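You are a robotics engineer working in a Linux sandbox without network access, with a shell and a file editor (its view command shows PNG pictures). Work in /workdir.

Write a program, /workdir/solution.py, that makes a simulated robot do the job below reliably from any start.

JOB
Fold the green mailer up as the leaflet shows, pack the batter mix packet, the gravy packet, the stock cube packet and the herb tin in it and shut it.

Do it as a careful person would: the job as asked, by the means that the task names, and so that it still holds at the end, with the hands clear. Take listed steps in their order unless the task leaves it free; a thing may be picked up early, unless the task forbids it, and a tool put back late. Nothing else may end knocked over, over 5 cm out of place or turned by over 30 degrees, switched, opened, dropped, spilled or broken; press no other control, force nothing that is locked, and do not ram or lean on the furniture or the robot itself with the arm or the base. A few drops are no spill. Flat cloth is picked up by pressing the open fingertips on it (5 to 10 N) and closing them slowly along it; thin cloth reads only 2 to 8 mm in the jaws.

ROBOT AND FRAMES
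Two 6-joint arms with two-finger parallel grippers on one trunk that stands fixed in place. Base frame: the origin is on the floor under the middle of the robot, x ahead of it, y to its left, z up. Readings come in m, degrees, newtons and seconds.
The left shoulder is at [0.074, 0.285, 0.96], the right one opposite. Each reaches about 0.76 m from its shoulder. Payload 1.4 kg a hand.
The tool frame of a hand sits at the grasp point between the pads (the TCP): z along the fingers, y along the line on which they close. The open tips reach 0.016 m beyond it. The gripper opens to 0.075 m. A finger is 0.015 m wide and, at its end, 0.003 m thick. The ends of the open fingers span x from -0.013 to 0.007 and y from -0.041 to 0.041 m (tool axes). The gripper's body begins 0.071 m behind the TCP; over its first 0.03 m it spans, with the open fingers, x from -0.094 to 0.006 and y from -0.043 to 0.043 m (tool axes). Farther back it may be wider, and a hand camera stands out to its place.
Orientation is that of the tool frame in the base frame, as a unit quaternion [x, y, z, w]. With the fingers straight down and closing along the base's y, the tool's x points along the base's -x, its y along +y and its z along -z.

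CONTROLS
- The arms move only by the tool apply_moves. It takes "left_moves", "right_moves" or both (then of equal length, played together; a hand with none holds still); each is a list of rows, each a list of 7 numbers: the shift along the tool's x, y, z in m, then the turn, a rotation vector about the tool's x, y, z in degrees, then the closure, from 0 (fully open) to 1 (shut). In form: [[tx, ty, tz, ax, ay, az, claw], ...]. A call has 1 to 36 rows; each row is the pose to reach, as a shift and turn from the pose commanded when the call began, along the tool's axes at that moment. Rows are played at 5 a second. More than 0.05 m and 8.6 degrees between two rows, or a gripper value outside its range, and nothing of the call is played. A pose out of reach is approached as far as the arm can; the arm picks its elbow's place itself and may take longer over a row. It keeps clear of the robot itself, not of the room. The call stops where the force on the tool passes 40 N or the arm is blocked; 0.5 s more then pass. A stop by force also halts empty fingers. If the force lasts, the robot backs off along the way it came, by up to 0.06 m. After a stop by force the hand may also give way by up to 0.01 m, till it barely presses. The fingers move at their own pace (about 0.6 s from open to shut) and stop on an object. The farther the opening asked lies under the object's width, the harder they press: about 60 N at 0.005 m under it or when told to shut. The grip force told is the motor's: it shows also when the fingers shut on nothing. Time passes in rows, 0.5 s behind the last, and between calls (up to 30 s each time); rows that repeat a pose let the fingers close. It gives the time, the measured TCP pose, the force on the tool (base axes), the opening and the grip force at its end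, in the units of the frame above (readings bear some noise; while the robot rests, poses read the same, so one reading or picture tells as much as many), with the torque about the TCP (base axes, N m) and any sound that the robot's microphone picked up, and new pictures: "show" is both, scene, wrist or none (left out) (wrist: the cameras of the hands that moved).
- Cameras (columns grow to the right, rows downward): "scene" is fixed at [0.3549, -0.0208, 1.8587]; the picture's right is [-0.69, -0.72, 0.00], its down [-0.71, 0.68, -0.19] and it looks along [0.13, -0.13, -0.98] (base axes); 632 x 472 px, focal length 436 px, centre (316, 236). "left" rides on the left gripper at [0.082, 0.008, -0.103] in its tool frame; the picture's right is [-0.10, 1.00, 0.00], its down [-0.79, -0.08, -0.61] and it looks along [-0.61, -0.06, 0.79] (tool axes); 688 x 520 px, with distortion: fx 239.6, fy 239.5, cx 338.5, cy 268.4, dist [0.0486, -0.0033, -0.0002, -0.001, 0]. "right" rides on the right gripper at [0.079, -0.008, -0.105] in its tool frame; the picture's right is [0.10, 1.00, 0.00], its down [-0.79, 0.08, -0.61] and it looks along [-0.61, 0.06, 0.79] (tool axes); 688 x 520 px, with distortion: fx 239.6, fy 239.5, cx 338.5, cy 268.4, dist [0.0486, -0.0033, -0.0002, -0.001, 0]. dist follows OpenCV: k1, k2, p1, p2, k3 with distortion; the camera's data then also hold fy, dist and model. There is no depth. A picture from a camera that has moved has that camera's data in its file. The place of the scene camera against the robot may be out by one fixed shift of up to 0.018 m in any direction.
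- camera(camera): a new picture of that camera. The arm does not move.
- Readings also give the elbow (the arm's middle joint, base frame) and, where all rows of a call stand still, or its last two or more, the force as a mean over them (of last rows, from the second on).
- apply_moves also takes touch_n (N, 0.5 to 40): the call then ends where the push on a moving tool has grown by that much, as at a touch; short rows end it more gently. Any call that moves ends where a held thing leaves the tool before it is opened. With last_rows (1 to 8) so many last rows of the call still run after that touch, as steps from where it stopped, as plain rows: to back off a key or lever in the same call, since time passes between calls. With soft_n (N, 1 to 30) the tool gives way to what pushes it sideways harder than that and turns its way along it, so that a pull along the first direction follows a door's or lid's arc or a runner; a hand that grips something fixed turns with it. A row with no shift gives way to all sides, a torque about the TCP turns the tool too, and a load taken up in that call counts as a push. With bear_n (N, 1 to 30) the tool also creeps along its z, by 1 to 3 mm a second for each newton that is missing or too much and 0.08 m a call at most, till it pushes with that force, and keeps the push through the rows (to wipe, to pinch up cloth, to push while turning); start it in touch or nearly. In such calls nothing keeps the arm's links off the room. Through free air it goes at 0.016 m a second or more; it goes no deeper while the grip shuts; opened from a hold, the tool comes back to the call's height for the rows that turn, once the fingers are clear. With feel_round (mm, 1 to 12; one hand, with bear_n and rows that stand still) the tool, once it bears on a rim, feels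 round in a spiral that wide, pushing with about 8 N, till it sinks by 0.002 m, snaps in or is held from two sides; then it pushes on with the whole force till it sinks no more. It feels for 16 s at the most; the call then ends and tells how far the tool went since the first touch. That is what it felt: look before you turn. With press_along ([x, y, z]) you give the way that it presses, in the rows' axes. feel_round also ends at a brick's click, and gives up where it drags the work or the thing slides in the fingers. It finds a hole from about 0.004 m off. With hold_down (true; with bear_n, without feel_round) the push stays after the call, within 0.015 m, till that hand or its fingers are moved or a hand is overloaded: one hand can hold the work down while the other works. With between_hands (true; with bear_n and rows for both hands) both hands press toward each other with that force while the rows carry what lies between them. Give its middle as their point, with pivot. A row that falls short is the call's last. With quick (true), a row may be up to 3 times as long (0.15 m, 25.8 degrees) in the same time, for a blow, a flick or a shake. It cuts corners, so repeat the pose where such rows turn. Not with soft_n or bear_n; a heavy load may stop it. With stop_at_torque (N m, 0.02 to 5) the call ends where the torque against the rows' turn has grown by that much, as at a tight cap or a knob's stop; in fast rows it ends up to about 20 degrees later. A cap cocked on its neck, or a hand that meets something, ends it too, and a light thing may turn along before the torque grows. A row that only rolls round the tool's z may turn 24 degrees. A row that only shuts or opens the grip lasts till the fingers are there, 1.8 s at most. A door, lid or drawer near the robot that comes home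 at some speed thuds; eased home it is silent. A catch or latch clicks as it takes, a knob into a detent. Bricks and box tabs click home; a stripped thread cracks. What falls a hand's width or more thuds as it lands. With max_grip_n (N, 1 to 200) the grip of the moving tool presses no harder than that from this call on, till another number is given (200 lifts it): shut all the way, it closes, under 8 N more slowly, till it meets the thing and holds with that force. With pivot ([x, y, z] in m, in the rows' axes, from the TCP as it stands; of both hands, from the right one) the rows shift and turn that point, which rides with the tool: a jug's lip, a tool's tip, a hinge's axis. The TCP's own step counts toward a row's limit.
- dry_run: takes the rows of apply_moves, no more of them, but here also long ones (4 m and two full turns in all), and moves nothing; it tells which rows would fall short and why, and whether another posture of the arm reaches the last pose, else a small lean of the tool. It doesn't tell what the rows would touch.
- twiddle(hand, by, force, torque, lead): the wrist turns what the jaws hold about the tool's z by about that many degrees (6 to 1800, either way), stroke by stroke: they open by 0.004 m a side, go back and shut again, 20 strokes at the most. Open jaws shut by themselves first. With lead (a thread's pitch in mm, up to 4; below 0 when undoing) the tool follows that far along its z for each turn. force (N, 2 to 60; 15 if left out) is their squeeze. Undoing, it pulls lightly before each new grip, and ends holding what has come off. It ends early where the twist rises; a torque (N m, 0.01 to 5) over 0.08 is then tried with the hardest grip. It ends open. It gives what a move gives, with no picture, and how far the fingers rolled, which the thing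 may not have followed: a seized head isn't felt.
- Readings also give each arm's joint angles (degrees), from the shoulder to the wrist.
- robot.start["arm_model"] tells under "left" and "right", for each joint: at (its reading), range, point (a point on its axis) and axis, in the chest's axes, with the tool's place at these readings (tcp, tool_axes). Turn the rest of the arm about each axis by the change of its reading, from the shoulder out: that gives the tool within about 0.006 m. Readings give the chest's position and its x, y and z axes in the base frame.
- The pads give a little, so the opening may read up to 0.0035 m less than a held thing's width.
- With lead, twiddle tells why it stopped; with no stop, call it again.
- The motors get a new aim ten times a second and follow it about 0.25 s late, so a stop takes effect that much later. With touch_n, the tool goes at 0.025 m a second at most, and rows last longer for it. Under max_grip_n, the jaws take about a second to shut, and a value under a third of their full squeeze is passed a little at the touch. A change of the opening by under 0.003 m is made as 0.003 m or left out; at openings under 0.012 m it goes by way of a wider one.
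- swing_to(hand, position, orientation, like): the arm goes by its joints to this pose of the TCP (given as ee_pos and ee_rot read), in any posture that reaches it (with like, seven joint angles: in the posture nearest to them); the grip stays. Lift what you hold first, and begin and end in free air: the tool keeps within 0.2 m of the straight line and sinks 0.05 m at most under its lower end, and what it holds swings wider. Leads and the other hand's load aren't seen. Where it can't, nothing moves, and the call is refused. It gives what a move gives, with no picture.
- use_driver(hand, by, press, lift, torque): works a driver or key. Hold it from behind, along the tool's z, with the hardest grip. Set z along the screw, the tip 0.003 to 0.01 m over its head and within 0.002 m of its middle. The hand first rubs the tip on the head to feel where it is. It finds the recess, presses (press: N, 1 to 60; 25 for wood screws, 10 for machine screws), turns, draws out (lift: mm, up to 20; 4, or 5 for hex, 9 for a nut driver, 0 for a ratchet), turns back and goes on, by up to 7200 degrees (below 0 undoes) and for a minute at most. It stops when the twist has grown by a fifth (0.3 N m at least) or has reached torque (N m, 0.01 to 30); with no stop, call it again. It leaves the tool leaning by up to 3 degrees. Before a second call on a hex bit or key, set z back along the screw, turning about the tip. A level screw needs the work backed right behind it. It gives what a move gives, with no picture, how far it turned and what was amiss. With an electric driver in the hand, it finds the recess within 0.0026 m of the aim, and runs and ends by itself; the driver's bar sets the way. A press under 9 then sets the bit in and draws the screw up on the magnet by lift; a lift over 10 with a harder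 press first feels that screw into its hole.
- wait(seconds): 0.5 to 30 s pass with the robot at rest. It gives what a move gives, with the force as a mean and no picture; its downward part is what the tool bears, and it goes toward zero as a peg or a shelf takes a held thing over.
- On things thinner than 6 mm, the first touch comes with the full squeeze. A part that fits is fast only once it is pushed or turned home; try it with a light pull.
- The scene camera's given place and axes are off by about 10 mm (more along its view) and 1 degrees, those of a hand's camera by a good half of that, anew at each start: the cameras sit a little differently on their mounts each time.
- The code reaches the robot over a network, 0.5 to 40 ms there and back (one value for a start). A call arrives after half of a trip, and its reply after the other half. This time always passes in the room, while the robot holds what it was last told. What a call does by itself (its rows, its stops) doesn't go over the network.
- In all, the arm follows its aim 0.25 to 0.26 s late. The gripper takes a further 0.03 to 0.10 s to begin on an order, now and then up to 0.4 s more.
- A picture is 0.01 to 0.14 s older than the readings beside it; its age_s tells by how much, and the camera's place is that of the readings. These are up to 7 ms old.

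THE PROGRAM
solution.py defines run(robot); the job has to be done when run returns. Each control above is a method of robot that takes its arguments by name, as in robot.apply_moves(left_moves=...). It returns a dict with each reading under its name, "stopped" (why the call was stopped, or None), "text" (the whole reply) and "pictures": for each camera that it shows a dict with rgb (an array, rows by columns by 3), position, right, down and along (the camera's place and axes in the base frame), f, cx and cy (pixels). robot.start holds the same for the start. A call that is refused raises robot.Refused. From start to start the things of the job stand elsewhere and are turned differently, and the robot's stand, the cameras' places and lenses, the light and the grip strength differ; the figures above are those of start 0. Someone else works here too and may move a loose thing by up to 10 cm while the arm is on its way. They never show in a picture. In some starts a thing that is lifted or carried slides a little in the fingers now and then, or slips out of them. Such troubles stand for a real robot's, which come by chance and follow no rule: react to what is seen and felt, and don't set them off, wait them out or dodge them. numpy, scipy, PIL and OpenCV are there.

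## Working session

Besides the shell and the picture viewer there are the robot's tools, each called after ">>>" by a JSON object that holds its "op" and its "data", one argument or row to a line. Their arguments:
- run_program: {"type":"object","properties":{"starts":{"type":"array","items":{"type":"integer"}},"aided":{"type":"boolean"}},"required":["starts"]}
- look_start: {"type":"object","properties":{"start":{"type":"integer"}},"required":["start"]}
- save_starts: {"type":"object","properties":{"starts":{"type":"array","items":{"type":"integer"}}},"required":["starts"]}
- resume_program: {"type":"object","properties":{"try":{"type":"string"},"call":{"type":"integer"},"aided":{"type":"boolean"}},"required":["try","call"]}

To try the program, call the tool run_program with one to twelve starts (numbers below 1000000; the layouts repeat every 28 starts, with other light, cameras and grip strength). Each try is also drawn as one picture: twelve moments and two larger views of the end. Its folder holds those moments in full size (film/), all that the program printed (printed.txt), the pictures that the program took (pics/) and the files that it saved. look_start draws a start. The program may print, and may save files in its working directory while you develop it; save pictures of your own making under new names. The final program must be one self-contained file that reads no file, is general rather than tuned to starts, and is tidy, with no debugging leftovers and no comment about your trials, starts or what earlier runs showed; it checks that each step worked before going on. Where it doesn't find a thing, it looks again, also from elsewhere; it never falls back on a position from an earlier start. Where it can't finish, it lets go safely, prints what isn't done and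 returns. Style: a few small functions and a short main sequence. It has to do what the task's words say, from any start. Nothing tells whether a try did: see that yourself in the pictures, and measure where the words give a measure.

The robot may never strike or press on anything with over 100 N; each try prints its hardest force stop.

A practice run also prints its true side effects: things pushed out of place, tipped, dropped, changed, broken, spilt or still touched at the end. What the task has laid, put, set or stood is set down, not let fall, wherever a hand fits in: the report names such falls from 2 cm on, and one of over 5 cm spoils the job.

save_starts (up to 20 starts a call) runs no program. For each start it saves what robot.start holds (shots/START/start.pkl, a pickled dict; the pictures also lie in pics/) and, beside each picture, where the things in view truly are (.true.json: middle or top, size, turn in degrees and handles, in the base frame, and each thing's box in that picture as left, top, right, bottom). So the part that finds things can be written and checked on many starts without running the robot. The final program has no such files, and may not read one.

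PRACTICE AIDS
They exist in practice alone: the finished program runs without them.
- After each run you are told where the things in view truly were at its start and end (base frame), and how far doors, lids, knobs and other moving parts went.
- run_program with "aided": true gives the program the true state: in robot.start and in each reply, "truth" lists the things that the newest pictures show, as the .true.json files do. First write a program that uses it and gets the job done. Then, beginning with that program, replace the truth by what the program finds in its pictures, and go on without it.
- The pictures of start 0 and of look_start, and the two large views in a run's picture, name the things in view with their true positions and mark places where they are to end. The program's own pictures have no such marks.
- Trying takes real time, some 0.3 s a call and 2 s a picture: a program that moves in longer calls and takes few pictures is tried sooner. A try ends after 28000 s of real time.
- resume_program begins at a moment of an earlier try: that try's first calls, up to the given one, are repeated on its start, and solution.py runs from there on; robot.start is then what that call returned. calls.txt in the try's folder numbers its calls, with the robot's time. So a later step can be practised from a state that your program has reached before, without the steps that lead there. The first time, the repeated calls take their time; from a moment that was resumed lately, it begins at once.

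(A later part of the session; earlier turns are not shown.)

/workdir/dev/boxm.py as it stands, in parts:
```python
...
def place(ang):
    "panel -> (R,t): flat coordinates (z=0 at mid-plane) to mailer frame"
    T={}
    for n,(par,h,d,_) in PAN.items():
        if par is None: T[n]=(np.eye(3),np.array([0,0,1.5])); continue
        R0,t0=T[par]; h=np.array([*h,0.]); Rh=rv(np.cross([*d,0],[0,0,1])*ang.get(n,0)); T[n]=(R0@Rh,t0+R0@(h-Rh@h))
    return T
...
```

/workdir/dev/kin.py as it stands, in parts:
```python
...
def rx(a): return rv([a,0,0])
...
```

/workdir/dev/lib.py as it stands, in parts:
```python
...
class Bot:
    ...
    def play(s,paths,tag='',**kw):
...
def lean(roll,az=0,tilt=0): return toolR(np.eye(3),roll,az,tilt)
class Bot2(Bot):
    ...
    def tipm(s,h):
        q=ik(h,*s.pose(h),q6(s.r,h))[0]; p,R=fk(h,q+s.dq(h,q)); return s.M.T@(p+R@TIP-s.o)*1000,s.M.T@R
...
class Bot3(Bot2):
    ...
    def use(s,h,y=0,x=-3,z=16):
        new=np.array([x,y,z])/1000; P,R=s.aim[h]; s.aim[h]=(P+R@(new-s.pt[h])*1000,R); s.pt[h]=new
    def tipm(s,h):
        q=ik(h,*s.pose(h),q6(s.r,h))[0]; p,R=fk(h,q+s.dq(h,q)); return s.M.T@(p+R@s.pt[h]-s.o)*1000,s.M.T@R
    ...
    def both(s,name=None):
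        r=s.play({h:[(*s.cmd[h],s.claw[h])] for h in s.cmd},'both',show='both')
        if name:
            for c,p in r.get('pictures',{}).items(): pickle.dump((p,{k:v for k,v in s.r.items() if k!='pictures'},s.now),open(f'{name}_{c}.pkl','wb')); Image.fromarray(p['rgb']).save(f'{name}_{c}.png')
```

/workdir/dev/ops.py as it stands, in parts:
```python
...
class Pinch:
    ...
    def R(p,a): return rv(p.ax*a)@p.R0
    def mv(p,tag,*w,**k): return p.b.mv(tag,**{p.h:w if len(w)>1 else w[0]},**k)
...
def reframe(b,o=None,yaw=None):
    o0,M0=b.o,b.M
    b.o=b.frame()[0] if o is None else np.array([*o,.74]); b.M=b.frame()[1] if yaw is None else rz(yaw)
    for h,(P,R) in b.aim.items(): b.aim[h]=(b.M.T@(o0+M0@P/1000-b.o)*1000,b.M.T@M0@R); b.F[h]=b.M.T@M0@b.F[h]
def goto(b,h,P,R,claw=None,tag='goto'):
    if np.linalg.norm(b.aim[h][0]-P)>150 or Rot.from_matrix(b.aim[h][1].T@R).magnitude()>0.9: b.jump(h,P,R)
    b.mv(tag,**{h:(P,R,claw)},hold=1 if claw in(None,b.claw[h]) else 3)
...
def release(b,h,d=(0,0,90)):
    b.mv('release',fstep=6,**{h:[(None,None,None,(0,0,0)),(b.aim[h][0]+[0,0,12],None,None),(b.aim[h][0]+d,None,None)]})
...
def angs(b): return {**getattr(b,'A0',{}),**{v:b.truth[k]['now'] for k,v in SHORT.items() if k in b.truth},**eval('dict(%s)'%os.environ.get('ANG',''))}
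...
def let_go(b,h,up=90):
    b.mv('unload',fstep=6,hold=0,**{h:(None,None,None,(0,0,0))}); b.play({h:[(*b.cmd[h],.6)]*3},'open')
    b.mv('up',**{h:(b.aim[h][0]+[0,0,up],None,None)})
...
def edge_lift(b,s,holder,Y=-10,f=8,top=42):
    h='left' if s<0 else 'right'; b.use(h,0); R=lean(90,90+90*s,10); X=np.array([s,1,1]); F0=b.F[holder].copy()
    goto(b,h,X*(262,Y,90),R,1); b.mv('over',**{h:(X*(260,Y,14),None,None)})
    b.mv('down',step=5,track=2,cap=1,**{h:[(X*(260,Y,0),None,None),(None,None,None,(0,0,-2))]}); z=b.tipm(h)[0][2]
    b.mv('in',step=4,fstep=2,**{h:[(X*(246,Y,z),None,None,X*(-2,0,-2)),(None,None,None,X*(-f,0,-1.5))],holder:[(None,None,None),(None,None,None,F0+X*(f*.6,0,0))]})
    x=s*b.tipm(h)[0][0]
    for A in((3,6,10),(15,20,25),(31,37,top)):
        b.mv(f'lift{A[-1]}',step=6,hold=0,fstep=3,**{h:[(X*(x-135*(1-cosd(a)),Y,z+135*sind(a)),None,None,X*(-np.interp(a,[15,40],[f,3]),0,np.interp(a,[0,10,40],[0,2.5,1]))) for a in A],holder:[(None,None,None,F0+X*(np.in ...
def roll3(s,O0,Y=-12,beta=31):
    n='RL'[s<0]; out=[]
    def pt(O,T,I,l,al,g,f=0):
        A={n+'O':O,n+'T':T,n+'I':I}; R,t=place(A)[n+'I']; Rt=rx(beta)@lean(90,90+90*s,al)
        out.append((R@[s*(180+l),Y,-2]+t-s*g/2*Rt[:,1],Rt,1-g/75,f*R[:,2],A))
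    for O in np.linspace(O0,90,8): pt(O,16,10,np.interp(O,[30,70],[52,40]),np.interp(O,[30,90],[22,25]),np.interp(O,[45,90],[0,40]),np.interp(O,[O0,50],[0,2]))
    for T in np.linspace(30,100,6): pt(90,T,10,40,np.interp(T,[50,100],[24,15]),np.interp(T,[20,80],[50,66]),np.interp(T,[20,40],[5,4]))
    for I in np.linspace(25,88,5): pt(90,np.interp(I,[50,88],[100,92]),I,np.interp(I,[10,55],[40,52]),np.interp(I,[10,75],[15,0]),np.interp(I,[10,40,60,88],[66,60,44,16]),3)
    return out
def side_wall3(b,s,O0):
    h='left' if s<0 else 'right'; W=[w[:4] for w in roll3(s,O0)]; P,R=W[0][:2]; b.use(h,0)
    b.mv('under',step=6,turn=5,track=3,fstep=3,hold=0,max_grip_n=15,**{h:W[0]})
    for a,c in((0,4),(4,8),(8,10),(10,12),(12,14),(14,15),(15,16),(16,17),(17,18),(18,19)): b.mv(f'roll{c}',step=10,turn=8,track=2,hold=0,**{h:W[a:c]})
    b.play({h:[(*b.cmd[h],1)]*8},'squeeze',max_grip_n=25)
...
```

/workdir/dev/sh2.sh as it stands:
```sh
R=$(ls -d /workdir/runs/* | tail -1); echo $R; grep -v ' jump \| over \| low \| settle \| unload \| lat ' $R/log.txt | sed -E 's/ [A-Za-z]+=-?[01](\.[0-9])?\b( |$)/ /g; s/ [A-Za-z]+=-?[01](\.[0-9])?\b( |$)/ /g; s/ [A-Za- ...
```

View /workdir/view/e72.png

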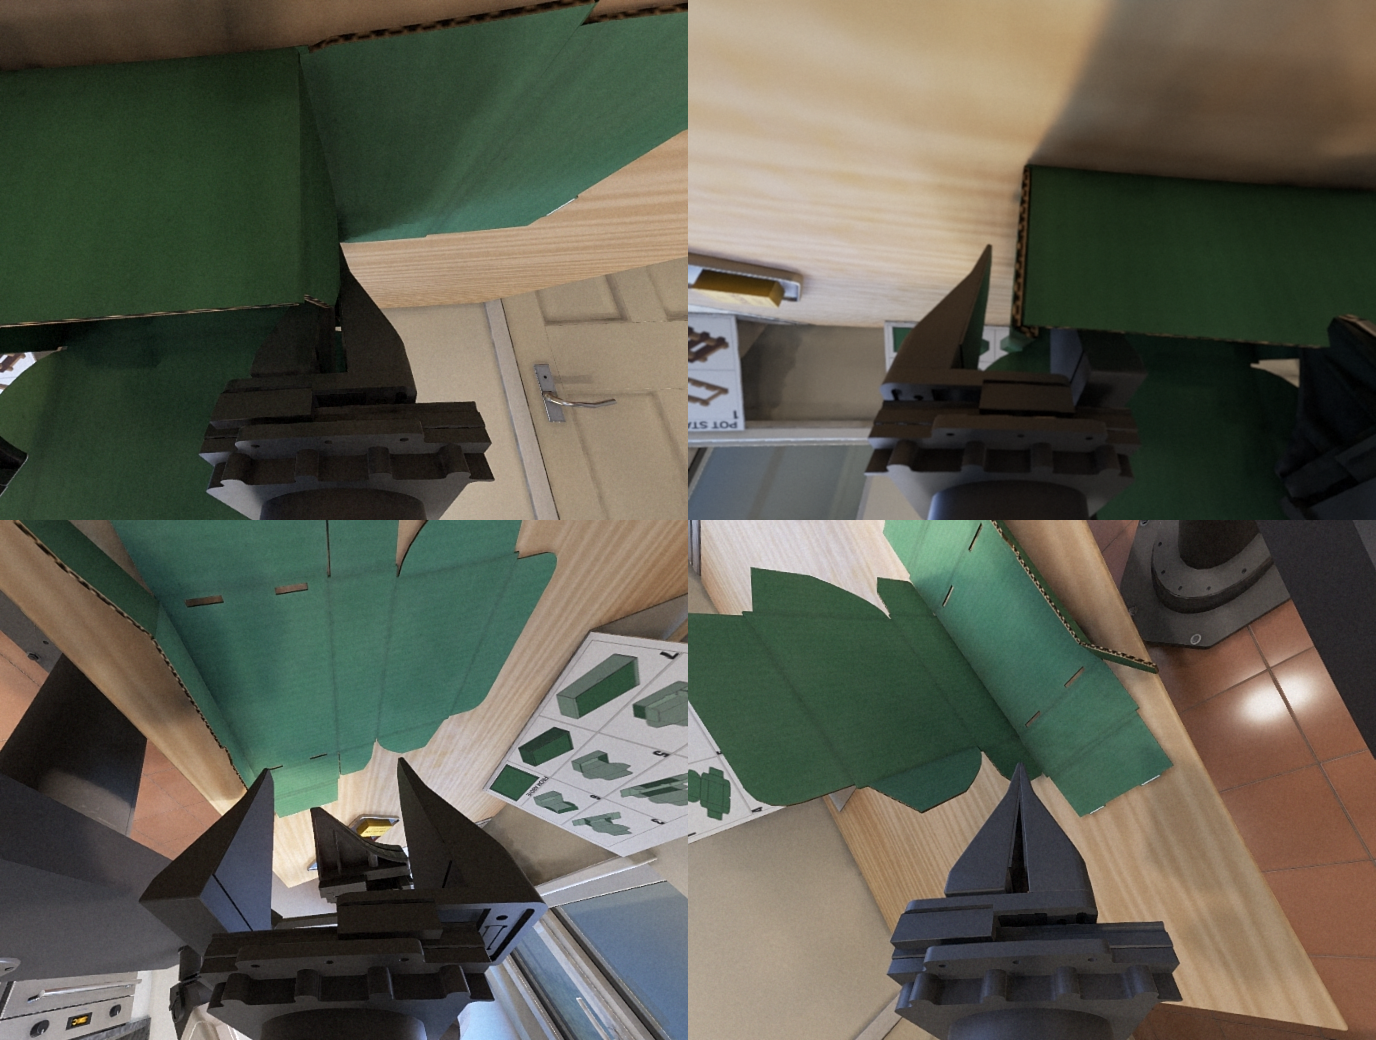

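```bash
cd /workdir; cat > solution.py <<'E'
import sys,time; sys.path.insert(0,'/workdir/dev')
from ops import *
@guard
def run(robot):
    b=Bot3(robot,'/workdir/runs/072_start21/st/364.pkl'); h='right'; reframe(b)
    b.mv('up',step=10,track=2,right=((104,-15,35),None,None))
    b.play({h:[(*b.cmd[h],1)]*8},'squeeze',max_grip_n=8)
    for f in (6,12,18): b.mv(f'drag{f}',fstep=3,hold=2,keep=True,right=(None,None,None,(0,0,-f)))
    b.mv('unload',fstep=6,right=(None,None,None,(0,0,0)))
    b.play({h:[(*b.cmd[h],.5)]*4},'open')
    b.mv('up',right=[((104,-35,95),None,None),((104,-15,100),lean(170,180,20),1)]); b.both('p0')
    b.mv('down',step=6,track=2,cap=1,right=[((101,-5,80),None,None),((101,-5,70),None,None),(None,None,None,(0,0,-3))]); b.both('p1')
    for f in (6,10,14,18,22): b.mv(f'press{f}',fstep=3,hold=2,keep=True,right=(None,None,None,(0,0,-f)))
    release(b,h,(20,-10,50)); b.both('p2')
E
ANG=F=87,B=77,LW=20,RO=20 python3 dev/mock.py 21 /workdir/runs/072_start21/st/r364.pkl; grep -A1 'IK!\|EXC' /tmp/mock/log.txt | head -5 | cut -c1-200
```

```text
mock done 23 calls 30 s
```

>>> {"op": "resume_program", "data": {
  "try": "072_start21",
  "call": 364,
  "aided": true
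}}

```text
start 21: the program ran to its end; ended at 577 s after 23 calls; force stops 0; side effects: kit box right front ear is still touched; kit box left back ear is still touched; kit box right side is still touched; kit box right inner is still touched; kit box front is still touched; kit box left dust is still touched; picture: runs/073_start21/film.png
truly, at the start (base frame, m): green mailer middle [0.414, 0.092, 0.741], turned -101.0 degrees; batter mix packet middle [0.533, -0.244, 0.755], turned -33.0 degrees; green mailer inside top [0.418, 0.091, 0.743], turned -101.0 degrees; gravy packet middle [0.489, -0.304, 0.754], turned -38.0 degrees; stock cube packet middle [0.445, -0.363, 0.753], turned -34.0 degrees; herb tin middle [0.401, -0.423, 0.754], turned -39.0 degrees; green mailer right front ear middle [0.291, -0.021, 0.741], turned to -0.0 degrees (shut 90.0, open 0.0); green mailer front wall middle [0.317, 0.112, 0.741], turned to 0.0 degrees (shut 90.0, open 0.0); green mailer right outer wall middle [0.386, -0.046, 0.741], turned to 0.0 degrees (shut 90.0, open 0.0); green mailer right wall top middle [0.378, -0.081, 0.741], turned to 0.0 degrees (shut 90.0, open 0.0); green mailer right inner wall middle [0.371, -0.116, 0.741], turned to 0.0 degrees (shut 90.0, open 0.0); green mailer right back ear middle [0.483, -0.06, 0.741], turned to 0.0 degrees (shut 90.0, open 0.0); small steel tray middle [0.469, -0.331, 0.746], turned -36.0 degrees; green mailer left front ear middle [0.345, 0.243, 0.741], turned to -0.0 degrees (shut 90.0, open 0.0); green mailer back wall middle [0.511, 0.072, 0.741], turned to -0.0 degrees (shut 90.0, open 0.0); green mailer left outer wall middle [0.442, 0.23, 0.741], turned to 0.0 degrees (shut 90.0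, open 0.0)
truly, at the end (base frame, m): green mailer middle [0.42, 0.127, 0.751], turned -67.0 degrees; batter mix packet middle [0.533, -0.244, 0.755], turned -33.0 degrees; gravy packet middle [0.489, -0.304, 0.754], turned -38.0 degrees; stock cube packet middle [0.445, -0.363, 0.753], turned -34.0 degrees; herb tin middle [0.401, -0.423, 0.754], turned -39.0 degrees; green mailer left back ear middle [0.41, 0.252, 0.772], turned to 65.4 degrees (shut 90.0, open 0.0); green mailer right front ear middle [0.422, 0.017, 0.796], turned to 90.5 degrees (shut 90.0, open 0.0); green mailer left outer wall middle [0.365, 0.256, 0.742], turned to 4.9 degrees (shut 90.0, open 0.0); green mailer right wall top middle [0.459, 0.036, 0.827], turned to 48.7 degrees (shut 90.0, open 0.0); green mailer right inner wall middle [0.457, 0.042, 0.798], turned to 118.9 degrees (shut 90.0, open 0.0); green mailer right outer wall middle [0.461, 0.03, 0.793], turned to 90.5 degrees (shut 90.0, open 0.0); green mailer left wall top middle [0.352, 0.289, 0.742], turned to -0.1 degrees (shut 90.0, open 0.0); green mailer left front ear middle [0.339, 0.214, 0.777], turned to 81.8 degrees (shut 90.0, open 0.0); green mailer left inner wall middle [0.338, 0.322, 0.742], turned to 0.4 degrees (shut 90.0, open 0.0); green mailer left lid wing middle [0.433, 0.275, 0.871], turned to 4.8 degrees (shut 90.0, open 0.0); green mailer front wall middle [0.354, 0.102, 0.784], turned to 82.1 degrees (shut 90.0, open 0.0)
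truly, parts that move: green mailer right front ear turns from 90 (shut) to 0 (open) degrees: -0 at the start, -59.5 to 160.4 on the way, 90.5 at the end; green mailer front wall turns from 90 (shut) to 0 (open) degrees: 0 at the start, 0 to 155.4 on the way, 82.1 at the end; green mailer right outer wall turns from 90 (shut) to 0 (open) degrees: 0 at the start, -0.5 to 90.5 on the way, 90.5 at the end; green mailer right wall top turns from 90 (shut) to 0 (open) degrees: 0 at the start, -0.3 to 98.7 on the way, 48.7 at the end; green mailer right inner wall turns from 90 (shut) to 0 (open) degrees: 0 at the start, 0 to 119.5 on the way, 118.9 at the end; green mailer right back ear turns from 90 (shut) to 0 (open) degrees: 0 at the start, -1.5 to 155.1 on the way, 89.6 at the end; green mailer left front ear turns from 90 (shut) to 0 (open) degrees: -0 at the start, -59.5 to 150.4 on the way, 81.8 at the end; green mailer back wall turns from 90 (shut) to 0 (open) degrees: -0 at the start, -0 to 107.7 on the way, 89.2 at the end
```

```bash
cd /workdir; bash dev/sh2.sh 400 | sed -E 's/ [A-Za-z]+=-?0\.[0-9]//g; s/ LW=[0-9.]+//;s/ [LR][FB]e=[0-9.]+//g; /both/s/\| [lr]\([^|]*//g'
```

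```text
/workdir/runs/073_start21
#366 up | r(104 -12.2 36.0) e(0 3 1) F(-2 0 -1) g38 | M(0 0 2 y-0 t0) F=87.4 RO=89.9 RT=69.4 RI=109.3  
#367 squeeze | r(101 -14.7 35.2) e(-3 0 0) F(0 1 -1) g9 | M(0 0 2 y-0 t0) F=87.4 RO=89.8 RT=77.4 RI=102.9  
   PLATFORM cmd! right [104. -15.  35.]
   PLATFORM cmd! right [104. -15.  35.]
   PLATFORM cmd! right [104. -15.  35.]
#368 drag6 | r(102 -15.9 33.6) e(-2 -1 -1) F(-2 2 0) g9 | M(0 0 2 y-0 t0) F=87.4 RO=89.8 RT=77.4 RI=102.8  
   PLATFORM cmd! right [104. -15.  35.]
#369 drag12 | r(103 -17.9 31.7) e(-1 -3 -3) F(-1 3 5) g9 | M(-0 -1 1 y-0 t0) F=87.5 RO=89.8 RT=77.5 RI=102.8  
#370 drag18 | r(103 -18.6 30.6) e(0 0 0) F(-3 2 9) g9 | M(-0 -1 1 y-0 t0) F=87.5 RO=89.8 RT=77.5 RI=102.8  
#372 open | r(117 -36.0 13.5) e(14 -17 -17) F(-1 3 2) g38 | M(1 -1 1 y-0 t0) B=89.2 RO=89.7 RT=80.2 RI=99.9  ['heard: click, click']
#373 up | r(137 30.5 62.5) e(33 46 -37) F(1 8 -2) g28 | M(30 44 9 y22 t4) LO=4.2 RO=90.5 RT=73.8 RI=105.3  
#374 both | M(30 44 9 y22 t4) F=83.5 LO=4.3 RO=90.5 RT=71.2 RI=107.8  
#379 down | r(140 29.0 50.2) e(39 34 -20) F(3 12 6) g30 | M(31 44 4 y22 t1) F=82.3 RO=90.5 RT=54.3 RI=117.6  
#380 both | M(31 43 4 y22 t1) F=82.3 RO=90.5 RT=53.9 RI=118  
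#381 press6 | r(141 27.2 45.2) e(40 32 -25) F(0 13 8) g30 | M(31 43 2 y22 t0) F=82.3 RO=90.5 RT=53.3 RI=119  
#382 press10 | r(143 25.5 42.9) e(42 30 -27) F(1 12 13) g30 | M(31 43 1 y22 t0) F=82.3 RO=90.5 RT=53.1 RI=119.3  
#383 press14 | r(142 24.7 41.9) e(41 30 -28) F(-1 13 18) g30 | M(31 42 1 y22 t0) F=82.3 RO=90.5 RT=53 RI=119.4  
#384 press18 | r(143 24.3 41.4) e(42 29 -29) F(-3 16 21) g30 | M(31 42 1 y22 t0) F=82.3 RO=90.5 RT=52.8 RI=119.4  
#385 press22 | r(143 23.6 40.6) e(42 29 -29) F(-5 18 25) g30 | M(31 42 2 y22 t0) F=82.2 RO=90.5 RT=52.4 RI=119.5  
#386 release | r(141 31.3 67.8) e(20 46 -52) F(-4 10 -7) g31 | M(34 43 11 y23 t5) F=82.1 LO=4.5 RO=90.5 RT=48.9 RI=119  
#387 both | M(34 43 11 y23 t5) F=82.1 LO=4.9 RO=90.5 RT=48.7 RI=118.9  
```

```bash
cd /workdir; cat >> dev/ops.py <<'E'
def press_top(b,s,N=(8,14,20)):
    h='left' if s<0 else 'right'; X=np.array([s,1,1]); R=lean(180,180,15) if s>0 else lean(180,0,20)
    b.mv('up',**{h:(X*(104,-35,105),None,None)}); b.mv('turn',turn=8,**{h:(X*(104,-12,105),R,.5)}); b.both('p0')
    b.mv('down',step=6,track=2,cap=1,**{h:[(X*(102,-8,80),None,None),(X*(102,-8,70),None,None),(None,None,None,(0,0,-3))]}); b.both(f'p1{s}')
    for f in N: b.mv(f'press{f}',fstep=3,hold=2,keep=True,**{h:(None,None,None,(0,0,-f))})
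E
cat > solution.py <<'E'
import sys,time; sys.path.insert(0,'/workdir/dev')
from ops import *
@guard
def run(robot):
    b=Bot3(robot,'/workdir/runs/072_start21/st/364.pkl'); h='right'; reframe(b)
    press_top(b,1)
    if angs(b)['RT']<78: return
    let_go(b,'left',70); b.mv(left=((-220,-30,130),lean(90,0,20),1)); b.both('l0'); reframe(b)
    edge_lift(b,-1,'right')
    if angs(b)['LO']<10: return
    side_wall3(b,-1,32); b.both('l1')
    b.mv('unload',left=(None,None,None,(0,0,0)))
    b.play({'left':[(*b.cmd['left'],.5)]*4},'open'); b.both('l2')
    release(b,'right',(60,-20,80))
    if angs(b)['LT']+angs(b)['LI']<170: return
    press_top(b,-1); release(b,'left',(-60,-20,80)); b.both('l3')
E
ANG=F=87,B=77,LW=20,LO=20,RT=90,LT=90,LI=90 python3 dev/mock.py 21 /workdir/runs/072_start21/st/r364.pkl; grep -A1 '!\|EXC' /tmp/mock/log.txt | head -12 | cut -c1-200
```

```text
mock done 68 calls 83 s
   PLATFORM! right [104. -24.  60.] 0.008
   PLATFORM cmd! right [104. -24.  60.]
   PLATFORM! right [104. -29.  82.] 0.003
   PLATFORM cmd! right [104. -29.  82.]
   PLATFORM! right [104. -35. 105.] 0.001
   PLATFORM! right [104. -35. 105.] 0.001
#365 up | r(97 -29.5 133.0) e(-7 5 28) r(3 3 -1) F(0 0 0) g38 | M(0 0 2 y-0 t0) F=87.4 LW=18.9 LFe=87.1 RFe=89.6 LBe=89.8 LO=0.4 RO=89.9 LT=-0.4 RT=69.4 LI=0.5 RI=109.3  
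   PLATFORM! right [104. -33. 105.] 0.006
#366 turn | r(102 -7.7 112.1) e(-2 4 7) r(0 1 0) F(0 0 0) g38 | M(0 0 2 y-0 t0) F=87.4 LW=18.9 LFe=87.1 RFe=89.6 LBe=89.8 LO=0.4 RO=89.9 LT=-0.4 RT=69.4 LI=0.5 RI=109.3  
--
   PLATFORM cmd! left [-93.  -7.  57.]
   PLATFORM cmd! left [-94.  -7.  52.]
```

```bash
cd /workdir; sed -i "s/b.mv('up',\*\*{h:(X\*(104,-35,105),None,None)})/b.mv('up',step=15,**{h:(X*(104,-22,100),rx(20)@lean(90),None)})/" dev/ops.py; sed -i 's/def roll3(s,O0,Y=-12,beta=31)/def roll3(s,O0,Y=-12,beta=28)/' dev/ops.py; ANG=F=87,B=77,LW=20,LO=20,RT=90,LT=90,LI=90 python3 dev/mock.py 21 /workdir/runs/072_start21/st/r364.pkl; grep '!\|EXC' /tmp/mock/log.txt | head -30 | cut -c1-100
```

```text
mock done 68 calls 83 s
   PLATFORM cmd! left [-95.  -9.  36.]
   PLATFORM cmd! left [-97. -10.  31.]
   PLATFORM cmd! left [-99. -10.  26.]
   PLATFORM cmd! left [-101.  -11.   18.]
   PLATFORM cmd! left [-104.  -12.   16.]
   PLATFORM cmd! left [-107.  -12.   15.]
```

>>> {"op": "resume_program", "data": {
  "try": "072_start21",
  "call": 364,
  "aided": true
}}

```text
start 21: the program ran to its end; ended at 558 s after 12 calls; force stops 0; side effects: kit box left front ear is still touched; kit box left back ear is still touched; kit box right roll is still touched; picture: runs/074_start21/film.png
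truly, at the start (base frame, m): green mailer middle [0.414, 0.092, 0.741], turned -101.0 degrees; batter mix packet middle [0.533, -0.244, 0.755], turned -33.0 degrees; green mailer inside top [0.418, 0.091, 0.743], turned -101.0 degrees; gravy packet middle [0.489, -0.304, 0.754], turned -38.0 degrees; stock cube packet middle [0.445, -0.363, 0.753], turned -34.0 degrees; herb tin middle [0.401, -0.423, 0.754], turned -39.0 degrees; green mailer right front ear middle [0.291, -0.021, 0.741], turned to -0.0 degrees (shut 90.0, open 0.0); green mailer front wall middle [0.317, 0.112, 0.741], turned to 0.0 degrees (shut 90.0, open 0.0); green mailer right outer wall middle [0.386, -0.046, 0.741], turned to 0.0 degrees (shut 90.0, open 0.0); green mailer right wall top middle [0.378, -0.081, 0.741], turned to 0.0 degrees (shut 90.0, open 0.0); green mailer right inner wall middle [0.371, -0.116, 0.741], turned to 0.0 degrees (shut 90.0, open 0.0); green mailer right back ear middle [0.483, -0.06, 0.741], turned to 0.0 degrees (shut 90.0, open 0.0); small steel tray middle [0.469, -0.331, 0.746], turned -36.0 degrees; green mailer left front ear middle [0.345, 0.243, 0.741], turned to -0.0 degrees (shut 90.0, open 0.0); green mailer back wall middle [0.511, 0.072, 0.741], turned to -0.0 degrees (shut 90.0, open 0.0); green mailer left outer wall middle [0.442, 0.23, 0.741], turned to 0.0 degrees (shut 90.0, open 0.0)
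truly, at the end (base frame, m): green mailer middle [0.377, 0.161, 0.741], turned -90.0 degrees; batter mix packet middle [0.533, -0.244, 0.755], turned -33.0 degrees; green mailer inside top [0.381, 0.161, 0.743], turned -90.0 degrees; gravy packet middle [0.489, -0.304, 0.754], turned -38.0 degrees; stock cube packet middle [0.445, -0.363, 0.753], turned -34.0 degrees; herb tin middle [0.401, -0.423, 0.754], turned -39.0 degrees; green mailer right wall top middle [0.377, 0.056, 0.808], turned to 70.0 degrees (shut 90.0, open 0.0); green mailer left back ear middle [0.413, 0.266, 0.773], turned to 89.7 degrees (shut 90.0, open 0.0); green mailer right inner wall middle [0.377, 0.06, 0.777], turned to 108.4 degrees (shut 90.0, open 0.0); green mailer right outer wall middle [0.377, 0.053, 0.774], turned to 89.8 degrees (shut 90.0, open 0.0); green mailer left front ear middle [0.338, 0.267, 0.774], turned to 87.0 degrees (shut 90.0, open 0.0); green mailer left outer wall middle [0.376, 0.302, 0.742], turned to 0.4 degrees (shut 90.0, open 0.0); green mailer left wall top middle [0.376, 0.338, 0.742], turned to -0.4 degrees (shut 90.0, open 0.0); green mailer right lid wing middle [0.446, 0.04, 0.873], turned to 0.0 degrees (shut 90.0, open 0.0); green mailer left lid wing middle [0.437, 0.281, 0.873], turned to 18.9 degrees (shut 90.0, open 0.0); green mailer left inner wall middle [0.376, 0.373, 0.742], turned to 0.4 degrees (shut 90.0, open 0.0)
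truly, parts that move: green mailer right front ear turns from 90 (shut) to 0 (open) degrees: -0 at the start, -0 to 89.6 on the way, 89.6 at the end; green mailer front wall turns from 90 (shut) to 0 (open) degrees: 0 at the start, 0 to 87.4 on the way, 87.4 at the end; green mailer right outer wall turns from 90 (shut) to 0 (open) degrees: 0 at the start, 0 to 89.9 on the way, 89.8 at the end; green mailer right wall top turns from 90 (shut) to 0 (open) degrees: 0 at the start, 0 to 70 on the way, 70 at the end; green mailer right inner wall turns from 90 (shut) to 0 (open) degrees: 0 at the start, 0 to 109.3 on the way, 108.4 at the end; green mailer right back ear turns from 90 (shut) to 0 (open) degrees: 0 at the start, 0 to 0 on the way, 0 at the end; green mailer left front ear turns from 90 (shut) to 0 (open) degrees: -0 at the start, -0 to 87.1 on the way, 87 at the end; green mailer back wall turns from 90 (shut) to 0 (open) degrees: -0 at the start, -0 to -0 on the way, -0 at the end
```

```bash
cd /workdir; bash dev/sh2.sh 400 | sed -E 's/ [A-Za-z]+=-?0\.[0-9]//g; s/ [LR][FB]e=[0-9.]+//g; /both/s/\| [lr]\([^|]*//g'
```

```text
/workdir/runs/074_start21
#365 up | r(107 -24.4 94.6) e(3 -2 -5) F(1 0 -1) g38 | M(0 0 2 y-0 t0) LW=18.9 RO=89.9 RT=69.4 RI=109.3  
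#366 turn | r(105 -14.8 103.3) e(1 -3 -2) F(2 -3 0) g38 | M(0 0 2 y-0 t0) LW=18.9 RO=89.9 RT=69.4 RI=109.2  
#367 both | M(0 0 2 y-0 t0) LW=18.9 RO=89.9 RT=69.4 RI=109.2  
#372 down | r(101 -7.0 71.6) e(-1 1 2) F(0 0 9) g38 | M(0 0 1 y-0 t0) LW=18.9 RO=89.9 RT=69.6 RI=108.8  
#373 both | M(0 0 1 y-0 t0) LW=18.9 RO=89.9 RT=69.6 RI=108.8  
#374 press8 | r(101 -7.7 69.9) e(-1 0 0) F(-1 1 12) g38 | M(0 0 1 y-0 t0) LW=18.9 RO=89.9 RT=69.7 RI=108.7  
#375 press14 | r(102 -8.4 68.7) e(0 0 -1) F(1 1 17) g38 | M(0 0 1 y-0 t0) LW=18.9 RO=89.8 RT=69.8 RI=108.5  
#376 press20 | r(103 -9.8 66.5) e(1 -2 -3) F(0 0 24) g38 | M(0 0 1 y-0 t0) LW=18.9 RO=89.8 RT=70 RI=108.4  
```

```bash
cd /workdir; cat >> dev/ops.py <<'E'
def seat(b,s):
    h='left' if s<0 else 'right'; X=np.array([s,1,1]); R=rx(26)@lean(90)
    b.mv('loose',hold=2,**{h:(None,None,1-18/75,(0,0,0))})
    b.mv('up',step=10,track=2,**{h:(X*(105,-10,36),R,None)})
    b.mv('seat',step=2,hold=2,max_grip_n=8,**{h:[(None,None,1),(X*(105,-10,22),None,1)]})
    b.mv('open',hold=2,**{h:(None,None,.5)})
E
cat > solution.py <<'E'
import sys,time; sys.path.insert(0,'/workdir/dev')
from ops import *
@guard
def run(robot):
    b=Bot3(robot,'/workdir/runs/072_start21/st/364.pkl'); h='right'; reframe(b)
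    seat(b,1); press_top(b,1)
    if angs(b)['RT']<78: return
    let_go(b,'left',70); b.mv(left=((-220,-30,130),lean(90,0,20),1)); b.both('l0'); reframe(b)
    edge_lift(b,-1,'right')
    if angs(b)['LO']<10: return
    side_wall3(b,-1,32); b.both('l1'); seat(b,-1); b.both('l2')
    release(b,'right',(60,-20,80))
    if angs(b)['LT']+angs(b)['LI']<170: return
    press_top(b,-1); release(b,'left',(-60,-20,80)); b.both('l3')
E
ANG=F=87,B=77,LW=20,LO=20,RT=90,LT=90,LI=90 python3 dev/mock.py 21 /workdir/runs/072_start21/st/r364.pkl; grep -A1 'IK!\|EXC' /tmp/mock/log.txt | head -12 | cut -c1-200
```

```text
mock done 76 calls 94 s
```

>>> {"op": "resume_program", "data": {
  "try": "072_start21",
  "call": 364,
  "aided": true
}}

```text
start 21: the program ran to its end; ended at 626 s after 62 calls; force stops 0; side effects: none; picture: runs/075_start21/film.png
truly, at the start (base frame, m): green mailer middle [0.414, 0.092, 0.741], turned -101.0 degrees; batter mix packet middle [0.533, -0.244, 0.755], turned -33.0 degrees; green mailer inside top [0.418, 0.091, 0.743], turned -101.0 degrees; gravy packet middle [0.489, -0.304, 0.754], turned -38.0 degrees; stock cube packet middle [0.445, -0.363, 0.753], turned -34.0 degrees; herb tin middle [0.401, -0.423, 0.754], turned -39.0 degrees; green mailer right front ear middle [0.291, -0.021, 0.741], turned to -0.0 degrees (shut 90.0, open 0.0); green mailer front wall middle [0.317, 0.112, 0.741], turned to 0.0 degrees (shut 90.0, open 0.0); green mailer right outer wall middle [0.386, -0.046, 0.741], turned to 0.0 degrees (shut 90.0, open 0.0); green mailer right wall top middle [0.378, -0.081, 0.741], turned to 0.0 degrees (shut 90.0, open 0.0); green mailer right inner wall middle [0.371, -0.116, 0.741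], turned to 0.0 degrees (shut 90.0, open 0.0); green mailer right back ear middle [0.483, -0.06, 0.741], turned to 0.0 degrees (shut 90.0, open 0.0); small steel tray middle [0.469, -0.331, 0.746], turned -36.0 degrees; green mailer left front ear middle [0.345, 0.243, 0.741], turned to -0.0 degrees (shut 90.0, open 0.0); green mailer back wall middle [0.511, 0.072, 0.741], turned to -0.0 degrees (shut 90.0, open 0.0); green mailer left outer wall middle [0.442, 0.23, 0.741], turned to 0.0 degrees (shut 90.0, open 0.0)
truly, at the end (base frame, m): green mailer middle [0.377, 0.162, 0.741], turned -90.0 degrees; batter mix packet middle [0.533, -0.244, 0.755], turned -33.0 degrees; green mailer inside top [0.381, 0.162, 0.743], turned -90.0 degrees; gravy packet middle [0.489, -0.304, 0.754], turned -38.0 degrees; stock cube packet middle [0.445, -0.363, 0.753], turned -34.0 degrees; herb tin middle [0.401, -0.423, 0.754], turned -39.0 degrees; green mailer left front ear middle [0.341, 0.268, 0.772], turned to 87.0 degrees (shut 90.0, open 0.0); green mailer left outer wall middle [0.377, 0.303, 0.742], turned to 0.6 degrees (shut 90.0, open 0.0); green mailer left back ear middle [0.414, 0.267, 0.773], turned to 89.5 degrees (shut 90.0, open 0.0); green mailer left wall top middle [0.377, 0.339, 0.742], turned to 0.7 degrees (shut 90.0, open 0.0); green mailer right lid wing middle [0.447, 0.041, 0.873], turned to 0.0 degrees (shut 90.0, open 0.0); green mailer left inner wall middle [0.377, 0.374, 0.743], turned to 0.1 degrees (shut 90.0, open 0.0); green mailer front wall middle [0.312, 0.162, 0.774], turned to 91.2 degrees (shut 90.0, open 0.0); green mailer right wall top middle [0.378, 0.057, 0.807], turned to 80.4 degrees (shut 90.0, open 0.0); green mailer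 left lid wing middle [0.439, 0.282, 0.873], turned to 18.7 degrees (shut 90.0, open 0.0); green mailer back wall middle [0.444, 0.162, 0.774], turned to 89.2 degrees (shut 90.0, open 0.0)
truly, parts that move: green mailer right front ear turns from 90 (shut) to 0 (open) degrees: -0 at the start, -0 to 90 on the way, 89.9 at the end; green mailer front wall turns from 90 (shut) to 0 (open) degrees: 0 at the start, 0 to 91.2 on the way, 91.2 at the end; green mailer right outer wall turns from 90 (shut) to 0 (open) degrees: 0 at the start, 0 to 90.4 on the way, 89.7 at the end; green mailer right wall top turns from 90 (shut) to 0 (open) degrees: 0 at the start, 0 to 80.4 on the way, 80.4 at the end; green mailer right inner wall turns from 90 (shut) to 0 (open) degrees: 0 at the start, 0 to 109.3 on the way, 98.9 at the end; green mailer right back ear turns from 90 (shut) to 0 (open) degrees: 0 at the start, 0 to 90 on the way, 89.7 at the end; green mailer left front ear turns from 90 (shut) to 0 (open) degrees: -0 at the start, -0 to 89.9 on the way, 87 at the end; green mailer back wall turns from 90 (shut) to 0 (open) degrees: -0 at the start, -0 to 89.4 on the way, 89.2 at the end
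```

```bash
cd /workdir; bash dev/sh2.sh 400 | sed -E 's/ [A-Za-z]+=-?0\.[0-9]//g; s/ [LR][FB]e=[0-9.]+//g; /both/s/\| [lr]\([^|]*//g'
```

```text
/workdir/runs/075_start21
#365 loose | r(102 -8.7 20.3) e(-2 4 6) F(0 0 0) g19 | M(0 0 2 y-0 t0) F=87.4 LW=18.9 RO=89.9 RT=69.4 RI=109.3  
#367 up | r(107 -10.4 32.8) e(2 0 -3) F(0 0 -2) g19 | M(0 0 2 y-0 t0) B=89.4 LW=18.9 RO=89.9 RT=69.3 RI=109.3  
#368 seat | r(103 -11.6 29.9) e(-2 -2 8) F(1 -3 6) g9 | M(0 0 1 y-0 t0) F=87.4 LW=18.9 RO=89.8 RT=77.7 RI=102.5  
#369 open | r(103 -11.8 31.2) e(-2 -2 9) F(0 0 0) g37 | M(0 0 2 y-0 t0) F=87.4 LW=18.9 RO=89.7 RT=77.8 RI=101.4  
#370 up | r(105 -23.5 94.1) e(1 -2 -6) F(-1 -1 -2) g37 | M(0 0 2 y-0 t0) LW=18.9 RO=89.7 RT=77.8 RI=101.4  
#371 turn | r(105 -14.1 101.6) e(1 -2 -3) F(2 -3 -1) g37 | M(0 0 2 y-0 t0) LW=18.9 RO=89.7 RT=77.8 RI=101.4  
#372 both | M(0 0 2 y-0 t0) LW=18.9 RO=89.7 RT=77.8 RI=101.4  
#377 down | r(102 -9.2 70.4) e(0 -1 0) F(0 -1 4) g37 | M(0 0 1 y-0 t0) LW=18.9 RO=89.7 RT=78.3 RI=100.9  
#378 both | M(0 0 1 y-0 t0) LW=18.9 RO=89.7 RT=78.4 RI=100.8  
#379 press8 | r(103 -9.5 69.2) e(1 -2 -1) F(1 -2 9) g37 | M(0 0 1 y-0 t0) LW=18.9 RO=89.6 RT=80.3 RI=99  ['heard: click, click']
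#380 press14 | r(103 -9.9 68.4) e(1 -2 -2) F(0 0 16) g37 | M(0 0 1 y-0 t0) LW=18.9 RO=89.6 RT=80.3 RI=99  
#381 press20 | r(105 -11.9 65.4) e(3 -4 -5) F(0 -1 22) g37 | M(0 0 1 y-0 t0) LW=18.9 RO=89.6 RT=80.3 RI=99  
#383 open | l(-104 23.9 28.6) e(2 -1 -2) F(-1 0 1) g30 | M(0 0 2 y-0 t0) LW=15.1 RO=89.6 RT=80.3 RI=99  
#384 up | l(-104 25.3 101.2) e(2 0 1) F(-1 0 -1) g30 | M(0 0 2 y-0 t0) LW=18.7 RO=89.6 RT=80.3 RI=99  
#385  | l(-219 -31.5 127.4) e(1 -2 -3) F(0 -3 0) g0 | M(0 0 2 y-0 t0) F=88 B=89.2 LW=18.7 RO=89.6 RT=80.3 RI=99  
#386 both | M(0 0 2 y-0 t0) F=88 B=89.2 RO=89.6 RT=80.3 RI=99  
#387 goto | l(-259 -10.9 87.0) e(3 -1 -3) F(1 -2 1) g0 | M(0 0 2 y-0 t0) F=88 B=89.2 RO=89.6 RT=80.3 RI=99  
#391 down | l(-261 -8.7 3.2) e(-1 1 3) F(0 1 7) g0 | M(0 0 2 y-0 t0) F=88 RO=89.6 RT=80.3 RI=99  
#392 in | l(-236 -8.2 4.1) e(10 2 1) F(-7 1 1) g0 | r(100 -12.7 67.4) e(-2 -5 -3) F(4 -3 22) g37 | M(0 0 1 y-0 t0) F=88 RO=90.4 RT=80.3 RI=99  
#393 lift10 | l(-231 -8.3 29.7) e(3 2 3) F(-8 1 0) g0 | r(100 -12.8 67.3) e(-2 -5 -3) F(4 -2 23) g37 | M(0 0 1 y-0 t0) F=88 RO=90.4 LT=10.1 RT=80.3 LI=9.9 RI=99  
#394 lift25 | l(-218 -8.7 63.0) e(6 1 3) F(-4 1 0) g0 | r(100 -12.0 67.2) e(-2 -4 -3) F(4 -2 23) g37 | M(0 0 1 y-0 t0) LO=13.1 RO=90.4 LT=15.4 RT=80.3 LI=14.3 RI=99  
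#395 lift42 | l(-183 -16.1 94.5) e(18 -6 1) F(0 -1 -1) g0 | r(102 -11.3 66.9) e(0 -3 -3) F(3 -3 23) g37 | M(0 0 1 y-0 t0) LW=18.7 RO=90.4 RT=80.3 RI=99  
#398 under | l(-201 -12.1 82.2) e(-4 0 -1) F(-1 1 -1) g0 | M(0 0 1 y-0 t0) RO=90.4 RT=80.3 RI=99  
#402 roll4 | l(-153 -13.6 105.6) e(5 -3 2) F(-2 2 0) g11 | M(0 0 1 y-0 t0) LW=18.7 RO=90.4 RT=80.3 RI=99  
#406 roll8 | l(-110 -8.4 102.6) e(-1 0 0) F(-1 1 1) g40 | M(0 0 1 y-0 t0) LW=18.7 RO=90.4 RT=80.3 RI=99  
#408 roll10 | l(-102 -6.0 84.3) e(-4 1 -2) F(0 0 0) g56 | M(0 0 1 y-0 t0) LW=18.7 RO=90.4 RT=80.3 RI=99  
#410 roll12 | l(-97 -7.3 63.5) e(-5 0 -3) F(-2 -1 1) g65 | M(0 0 1 y-0 t0) LW=18.7 RO=90.4 RT=80.3 RI=99  
#412 roll14 | l(-99 -7.3 46.0) e(-4 1 0) F(0 -1 0) g65 | M(0 0 1 y-0 t0) RO=90.4 RT=80.3 RI=98.9  
#413 roll15 | l(-97 -2.9 40.2) e(-2 6 4) F(-1 0 1) g62 | M(0 0 1 y-0 t0) RO=90.4 RT=80.3 RI=98.9  
#414 roll16 | l(-101 -6.7 26.6) e(-2 3 1) F(-1 0 1) g59 | M(0 0 1 y-0 t0) RO=90.4 RT=80.3 RI=98.9  
#415 roll17 | l(-101 -10.4 19.0) e(0 1 1) F(-1 1 1) g47 | M(0 0 1 y-0 t0) RO=90.4 RT=80.3 RI=98.9  
#416 roll18 | l(-106 -10.8 16.9) e(-2 1 1) F(0 0 1) g35 | M(0 0 1 y-0 t0) RO=90.4 RT=80.3 RI=98.9  
#417 roll19 | l(-108 -10.7 15.7) e(0 1 1) F(0 0 1) g23 | M(0 0 1 y-0 t0) RO=90.4 RT=80.3 RI=98.9  
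#418 squeeze | l(-106 -9.2 15.6) e(1 3 1) F(2 0 0) g2 | M(-1 0 2 y-0 t0) RO=89.7 RT=80.4 RI=98.9  
#419 both | M(-1 0 2 y-0 t0) F=88.1 RO=89.7 RT=80.4 RI=98.9  
#420 loose | l(-108 -10.4 13.7) e(-1 2 -1) F(-1 0 1) g18 | M(-1 0 2 y-0 t0) F=88.1 RO=89.7 RT=80.4 RI=98.9  
#422 up | l(-107 -13.9 34.0) e(-2 -4 -2) F(-1 0 -1) g18 | M(-1 0 2 y-0 t0) F=88.1 RO=89.7 RT=80.4 RI=98.9  
#423 seat | l(-105 -10.0 28.6) e(0 0 7) F(-1 -4 12) g3 | M(-1 0 1 y-0 t0) F=91.2 RO=89.7 RT=80.4 RI=98.9  
#424 open | l(-105 -11.4 20.6) e(0 -1 -1) F(0 0 1) g38 | M(-1 0 2 y-0 t0) F=91.2 RO=89.7 RT=80.4 RI=98.9  
#425 both | M(-1 0 2 y-0 t0) F=91.2 RO=89.7 RT=80.4 RI=98.9  
#426 release | r(160 -26.2 150.8) e(-2 2 1) F(-2 1 0) g37 | M(-1 0 1 y-0 t0) F=91.2 B=89.2 LW=18.7 RT=80.4  
```

```bash
cd /workdir; cat >> dev/ops.py <<'E'
def edge_lift2(b,s,holder,Y=-10,f=8):
    h='left' if s<0 else 'right'; b.use(h,0); R=lean(90,90+90*s,10); X=np.array([s,1,1]); F0=b.F[holder].copy()
    goto(b,h,X*(262,Y,90),R,1); b.mv('over',**{h:(X*(260,Y,14),None,None)})
    b.mv('down',step=5,track=2,cap=1,**{h:[(X*(260,Y,0),None,None),(None,None,None,(0,0,-2))]}); z=b.tipm(h)[0][2]
    b.mv('in',step=4,fstep=2,**{h:[(X*(246,Y,z),None,None,X*(-2,0,-2)),(None,None,None,X*(-f,0,-1.5))],holder:[(None,None,None),(None,None,None,F0+X*(f*.6,0,0))]})
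    x=s*b.tipm(h)[0][0]
    for W in(((1,8,f,.7),(2,16,f,1.5),(4,26,f,2)),((8,37,f,1),(14,47,f,0)),((22,55,7,-1),(31,61,6,-1.5)),((42,65,5,-2),)*4):
        b.mv(f'lift{W[-1][0]}',step=6,hold=0,fstep=3,**{h:[(X*(x-dx,Y,z+dz),lean(90,90+90*s,10+dx/4),None,X*(-fx,0,fz)) for dx,dz,fx,fz in W],holder:[(None,None,None,F0+X*(w[2]*.6,0,0)) for w in W]})
    b.mv('off',step=10,fstep=5,**{h:[(b.aim[h][0]+X*(15,0,-20),None,None,(0,0,0)),(X*(262,Y,30),None,None)],holder:(None,None,None,F0)})
def roll5(s,T0,Y=-12,beta=28):
    n='RL'[s<0]; out=[]
    def pt(O,T,I,l,al,g,f=0):
        A={n+'O':O,n+'T':T,n+'I':I}; R,t=place(A)[n+'I']; Rt=rx(beta*min(1,O/60))@lean(90,90+90*s,al)
        return (R@[s*(180+l),Y,-2]+t-s*g/2*Rt[:,1],Rt,1-g/75,f*R[:,2])
    out.append([pt(O,np.interp(O,[0,30],[T0,max(T0,35)]),np.interp(O,[0,15],[0,9]),42,np.interp(O,[0,70],[40,24]),0,np.interp(O,[0,20],[0,2.5])) for O in (0,10,20,30,45)])
    out.append([pt(O,max(T0,35),8,40,24,np.interp(O,[45,90],[0,40]),2.5) for O in (60,75,90)])
    out.append([pt(90,T,10,40,np.interp(T,[50,100],[24,15]),np.interp(T,[20,80],[50,66]),4) for T in (45,60,75,90)])
    out.append([pt(90,90,I,np.interp(I,[10,55],[40,52]),np.interp(I,[10,75],[15,0]),np.interp(I,[10,40,60,88],[66,60,44,16]),3) for I in (25,40,55,70,88)])
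    return out
def side_wall5(b,s,T0):
    h='left' if s<0 else 'right'; W=roll5(s,T0); b.use(h,0); P,R=W[0][0][:2]; X=np.array([s,1,1])
    b.mv('pre',step=12,track=3,**{h:[(X*(262,P[1],max(8,P[2]-8)),R,1),(X*(240,P[1],max(8,P[2]-8)),R,1)]},max_grip_n=15)
    for i,w in enumerate(W): b.mv(f'roll{i}',step=10,turn=8,track=2,hold=0,**{h:w})
    b.mv('squeeze',hold=12,keep=False,max_grip_n=30,**{h:(None,None,1,(0,0,0))})
E
cat > solution.py <<'E'
import sys,time; sys.path.insert(0,'/workdir/dev')
from ops import *
@guard
def run(robot):
    b=Bot3(robot,'/workdir/runs/075_start21/st/386.pkl'); reframe(b)
    edge_lift2(b,-1,'right'); b.both('l0')
    if angs(b)['LT']<10: return
    side_wall5(b,-1,angs(b)['LT']); b.both('l1'); seat(b,-1); b.both('l2')
    release(b,'right',(60,-20,80))
    if angs(b)['LT']+angs(b)['LI']<170: return
    press_top(b,-1,(8,14)); release(b,'left',(-60,-20,80)); b.both('l3')
E
ANG=F=87,B=77,LW=20,LO=20,RT=90,LT=25,LI=150 python3 dev/mock.py 21 /workdir/runs/075_start21/st/r386.pkl; grep -A1 'IK!\|EXC\|GAP' /tmp/mock/log.txt | head -12 | cut -c1-200
```

```text
mock done 57 calls 70 s
```

>>> {"op": "resume_program", "data": {
  "try": "075_start21",
  "call": 386,
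  "aided": true
}}

```text
start 21: the program ran to its end; ended at 630 s after 44 calls; force stops 0; side effects: none; picture: runs/076_start21/film.png
truly, at the start (base frame, m): green mailer middle [0.414, 0.092, 0.741], turned -101.0 degrees; batter mix packet middle [0.533, -0.244, 0.755], turned -33.0 degrees; green mailer inside top [0.418, 0.091, 0.743], turned -101.0 degrees; gravy packet middle [0.489, -0.304, 0.754], turned -38.0 degrees; stock cube packet middle [0.445, -0.363, 0.753], turned -34.0 degrees; herb tin middle [0.401, -0.423, 0.754], turned -39.0 degrees; green mailer right front ear middle [0.291, -0.021, 0.741], turned to -0.0 degrees (shut 90.0, open 0.0); green mailer front wall middle [0.317, 0.112, 0.741], turned to 0.0 degrees (shut 90.0, open 0.0); green mailer right outer wall middle [0.386, -0.046, 0.741], turned to 0.0 degrees (shut 90.0, open 0.0); green mailer right wall top middle [0.378, -0.081, 0.741], turned to 0.0 degrees (shut 90.0, open 0.0); green mailer right inner wall middle [0.371, -0.116, 0.741], turned to 0.0 degrees (shut 90.0, open 0.0); green mailer right back ear middle [0.483, -0.06, 0.741], turned to 0.0 degrees (shut 90.0, open 0.0); small steel tray middle [0.469, -0.331, 0.746], turned -36.0 degrees; green mailer left front ear middle [0.345, 0.243, 0.741], turned to -0.0 degrees (shut 90.0, open 0.0); green mailer back wall middle [0.511, 0.072, 0.741], turned to -0.0 degrees (shut 90.0, open 0.0); green mailer left outer wall middle [0.442, 0.23, 0.741], turned to 0.0 degrees (shut 90.0, open 0.0)
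truly, at the end (base frame, m): green mailer middle [0.402, 0.128, 0.843], turned -111.0 degrees; batter mix packet middle [0.533, -0.244, 0.755], turned -33.0 degrees; green mailer inside top [0.405, 0.126, 0.843], turned -111.0 degrees; gravy packet middle [0.489, -0.304, 0.754], turned -38.0 degrees; stock cube packet middle [0.445, -0.363, 0.753], turned -34.0 degrees; herb tin middle [0.401, -0.423, 0.754], turned -39.0 degrees; green mailer lid middle [0.422, -0.011, 0.886], turned to 0.3 degrees (shut 90.0, open 0.0); green mailer tuck flap middle [0.392, -0.094, 0.918], turned to -1.0 degrees (shut 90.0, open 0.0); green mailer left lid wing middle [0.429, 0.028, 1.0], turned to 18.8 degrees (shut 90.0, open 0.0); green mailer back wall middle [0.453, 0.075, 0.854], turned to 88.7 degrees (shut 90.0, open 0.0); green mailer front wall middle [0.328, 0.124, 0.854], turned to 88.1 degrees (shut 90.0, open 0.0); green mailer right wall top middle [0.367, 0.039, 0.766], turned to 94.7 degrees (shut 90.0, open 0.0); green mailer right lid wing middle [0.407, -0.05, 0.773], turned to 0.0 degrees (shut 90.0, open 0.0); green mailer left front ear middle [0.369, 0.147, 0.955], turned to 85.3 degrees (shut 90.0, open 0.0); green mailer left back ear middle [0.439, 0.121, 0.957], turned to 81.1 degrees (shut 90.0, open 0.0); green mailer right inner wall middle [0.378, 0.068, 0.758], turned to 84.7 degrees (shut 90.0, open 0.0)
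truly, parts that move: green mailer right front ear turns from 90 (shut) to 0 (open) degrees: -0 at the start, -0 to 90 on the way, 89.6 at the end; green mailer front wall turns from 90 (shut) to 0 (open) degrees: 0 at the start, 0 to 88.1 on the way, 88.1 at the end; green mailer right outer wall turns from 90 (shut) to 0 (open) degrees: 0 at the start, 0 to 90.4 on the way, 89.6 at the end; green mailer right wall top turns from 90 (shut) to 0 (open) degrees: 0 at the start, 0 to 95 on the way, 94.7 at the end; green mailer right inner wall turns from 90 (shut) to 0 (open) degrees: 0 at the start, 0 to 109.3 on the way, 84.7 at the end; green mailer right back ear turns from 90 (shut) to 0 (open) degrees: 0 at the start, 0 to 90 on the way, 89.6 at the end; green mailer left front ear turns from 90 (shut) to 0 (open) degrees: -0 at the start, -0 to 87.1 on the way, 85.3 at the end; green mailer back wall turns from 90 (shut) to 0 (open) degrees: -0 at the start, -0 to 89.4 on the way, 88.7 at the end
```

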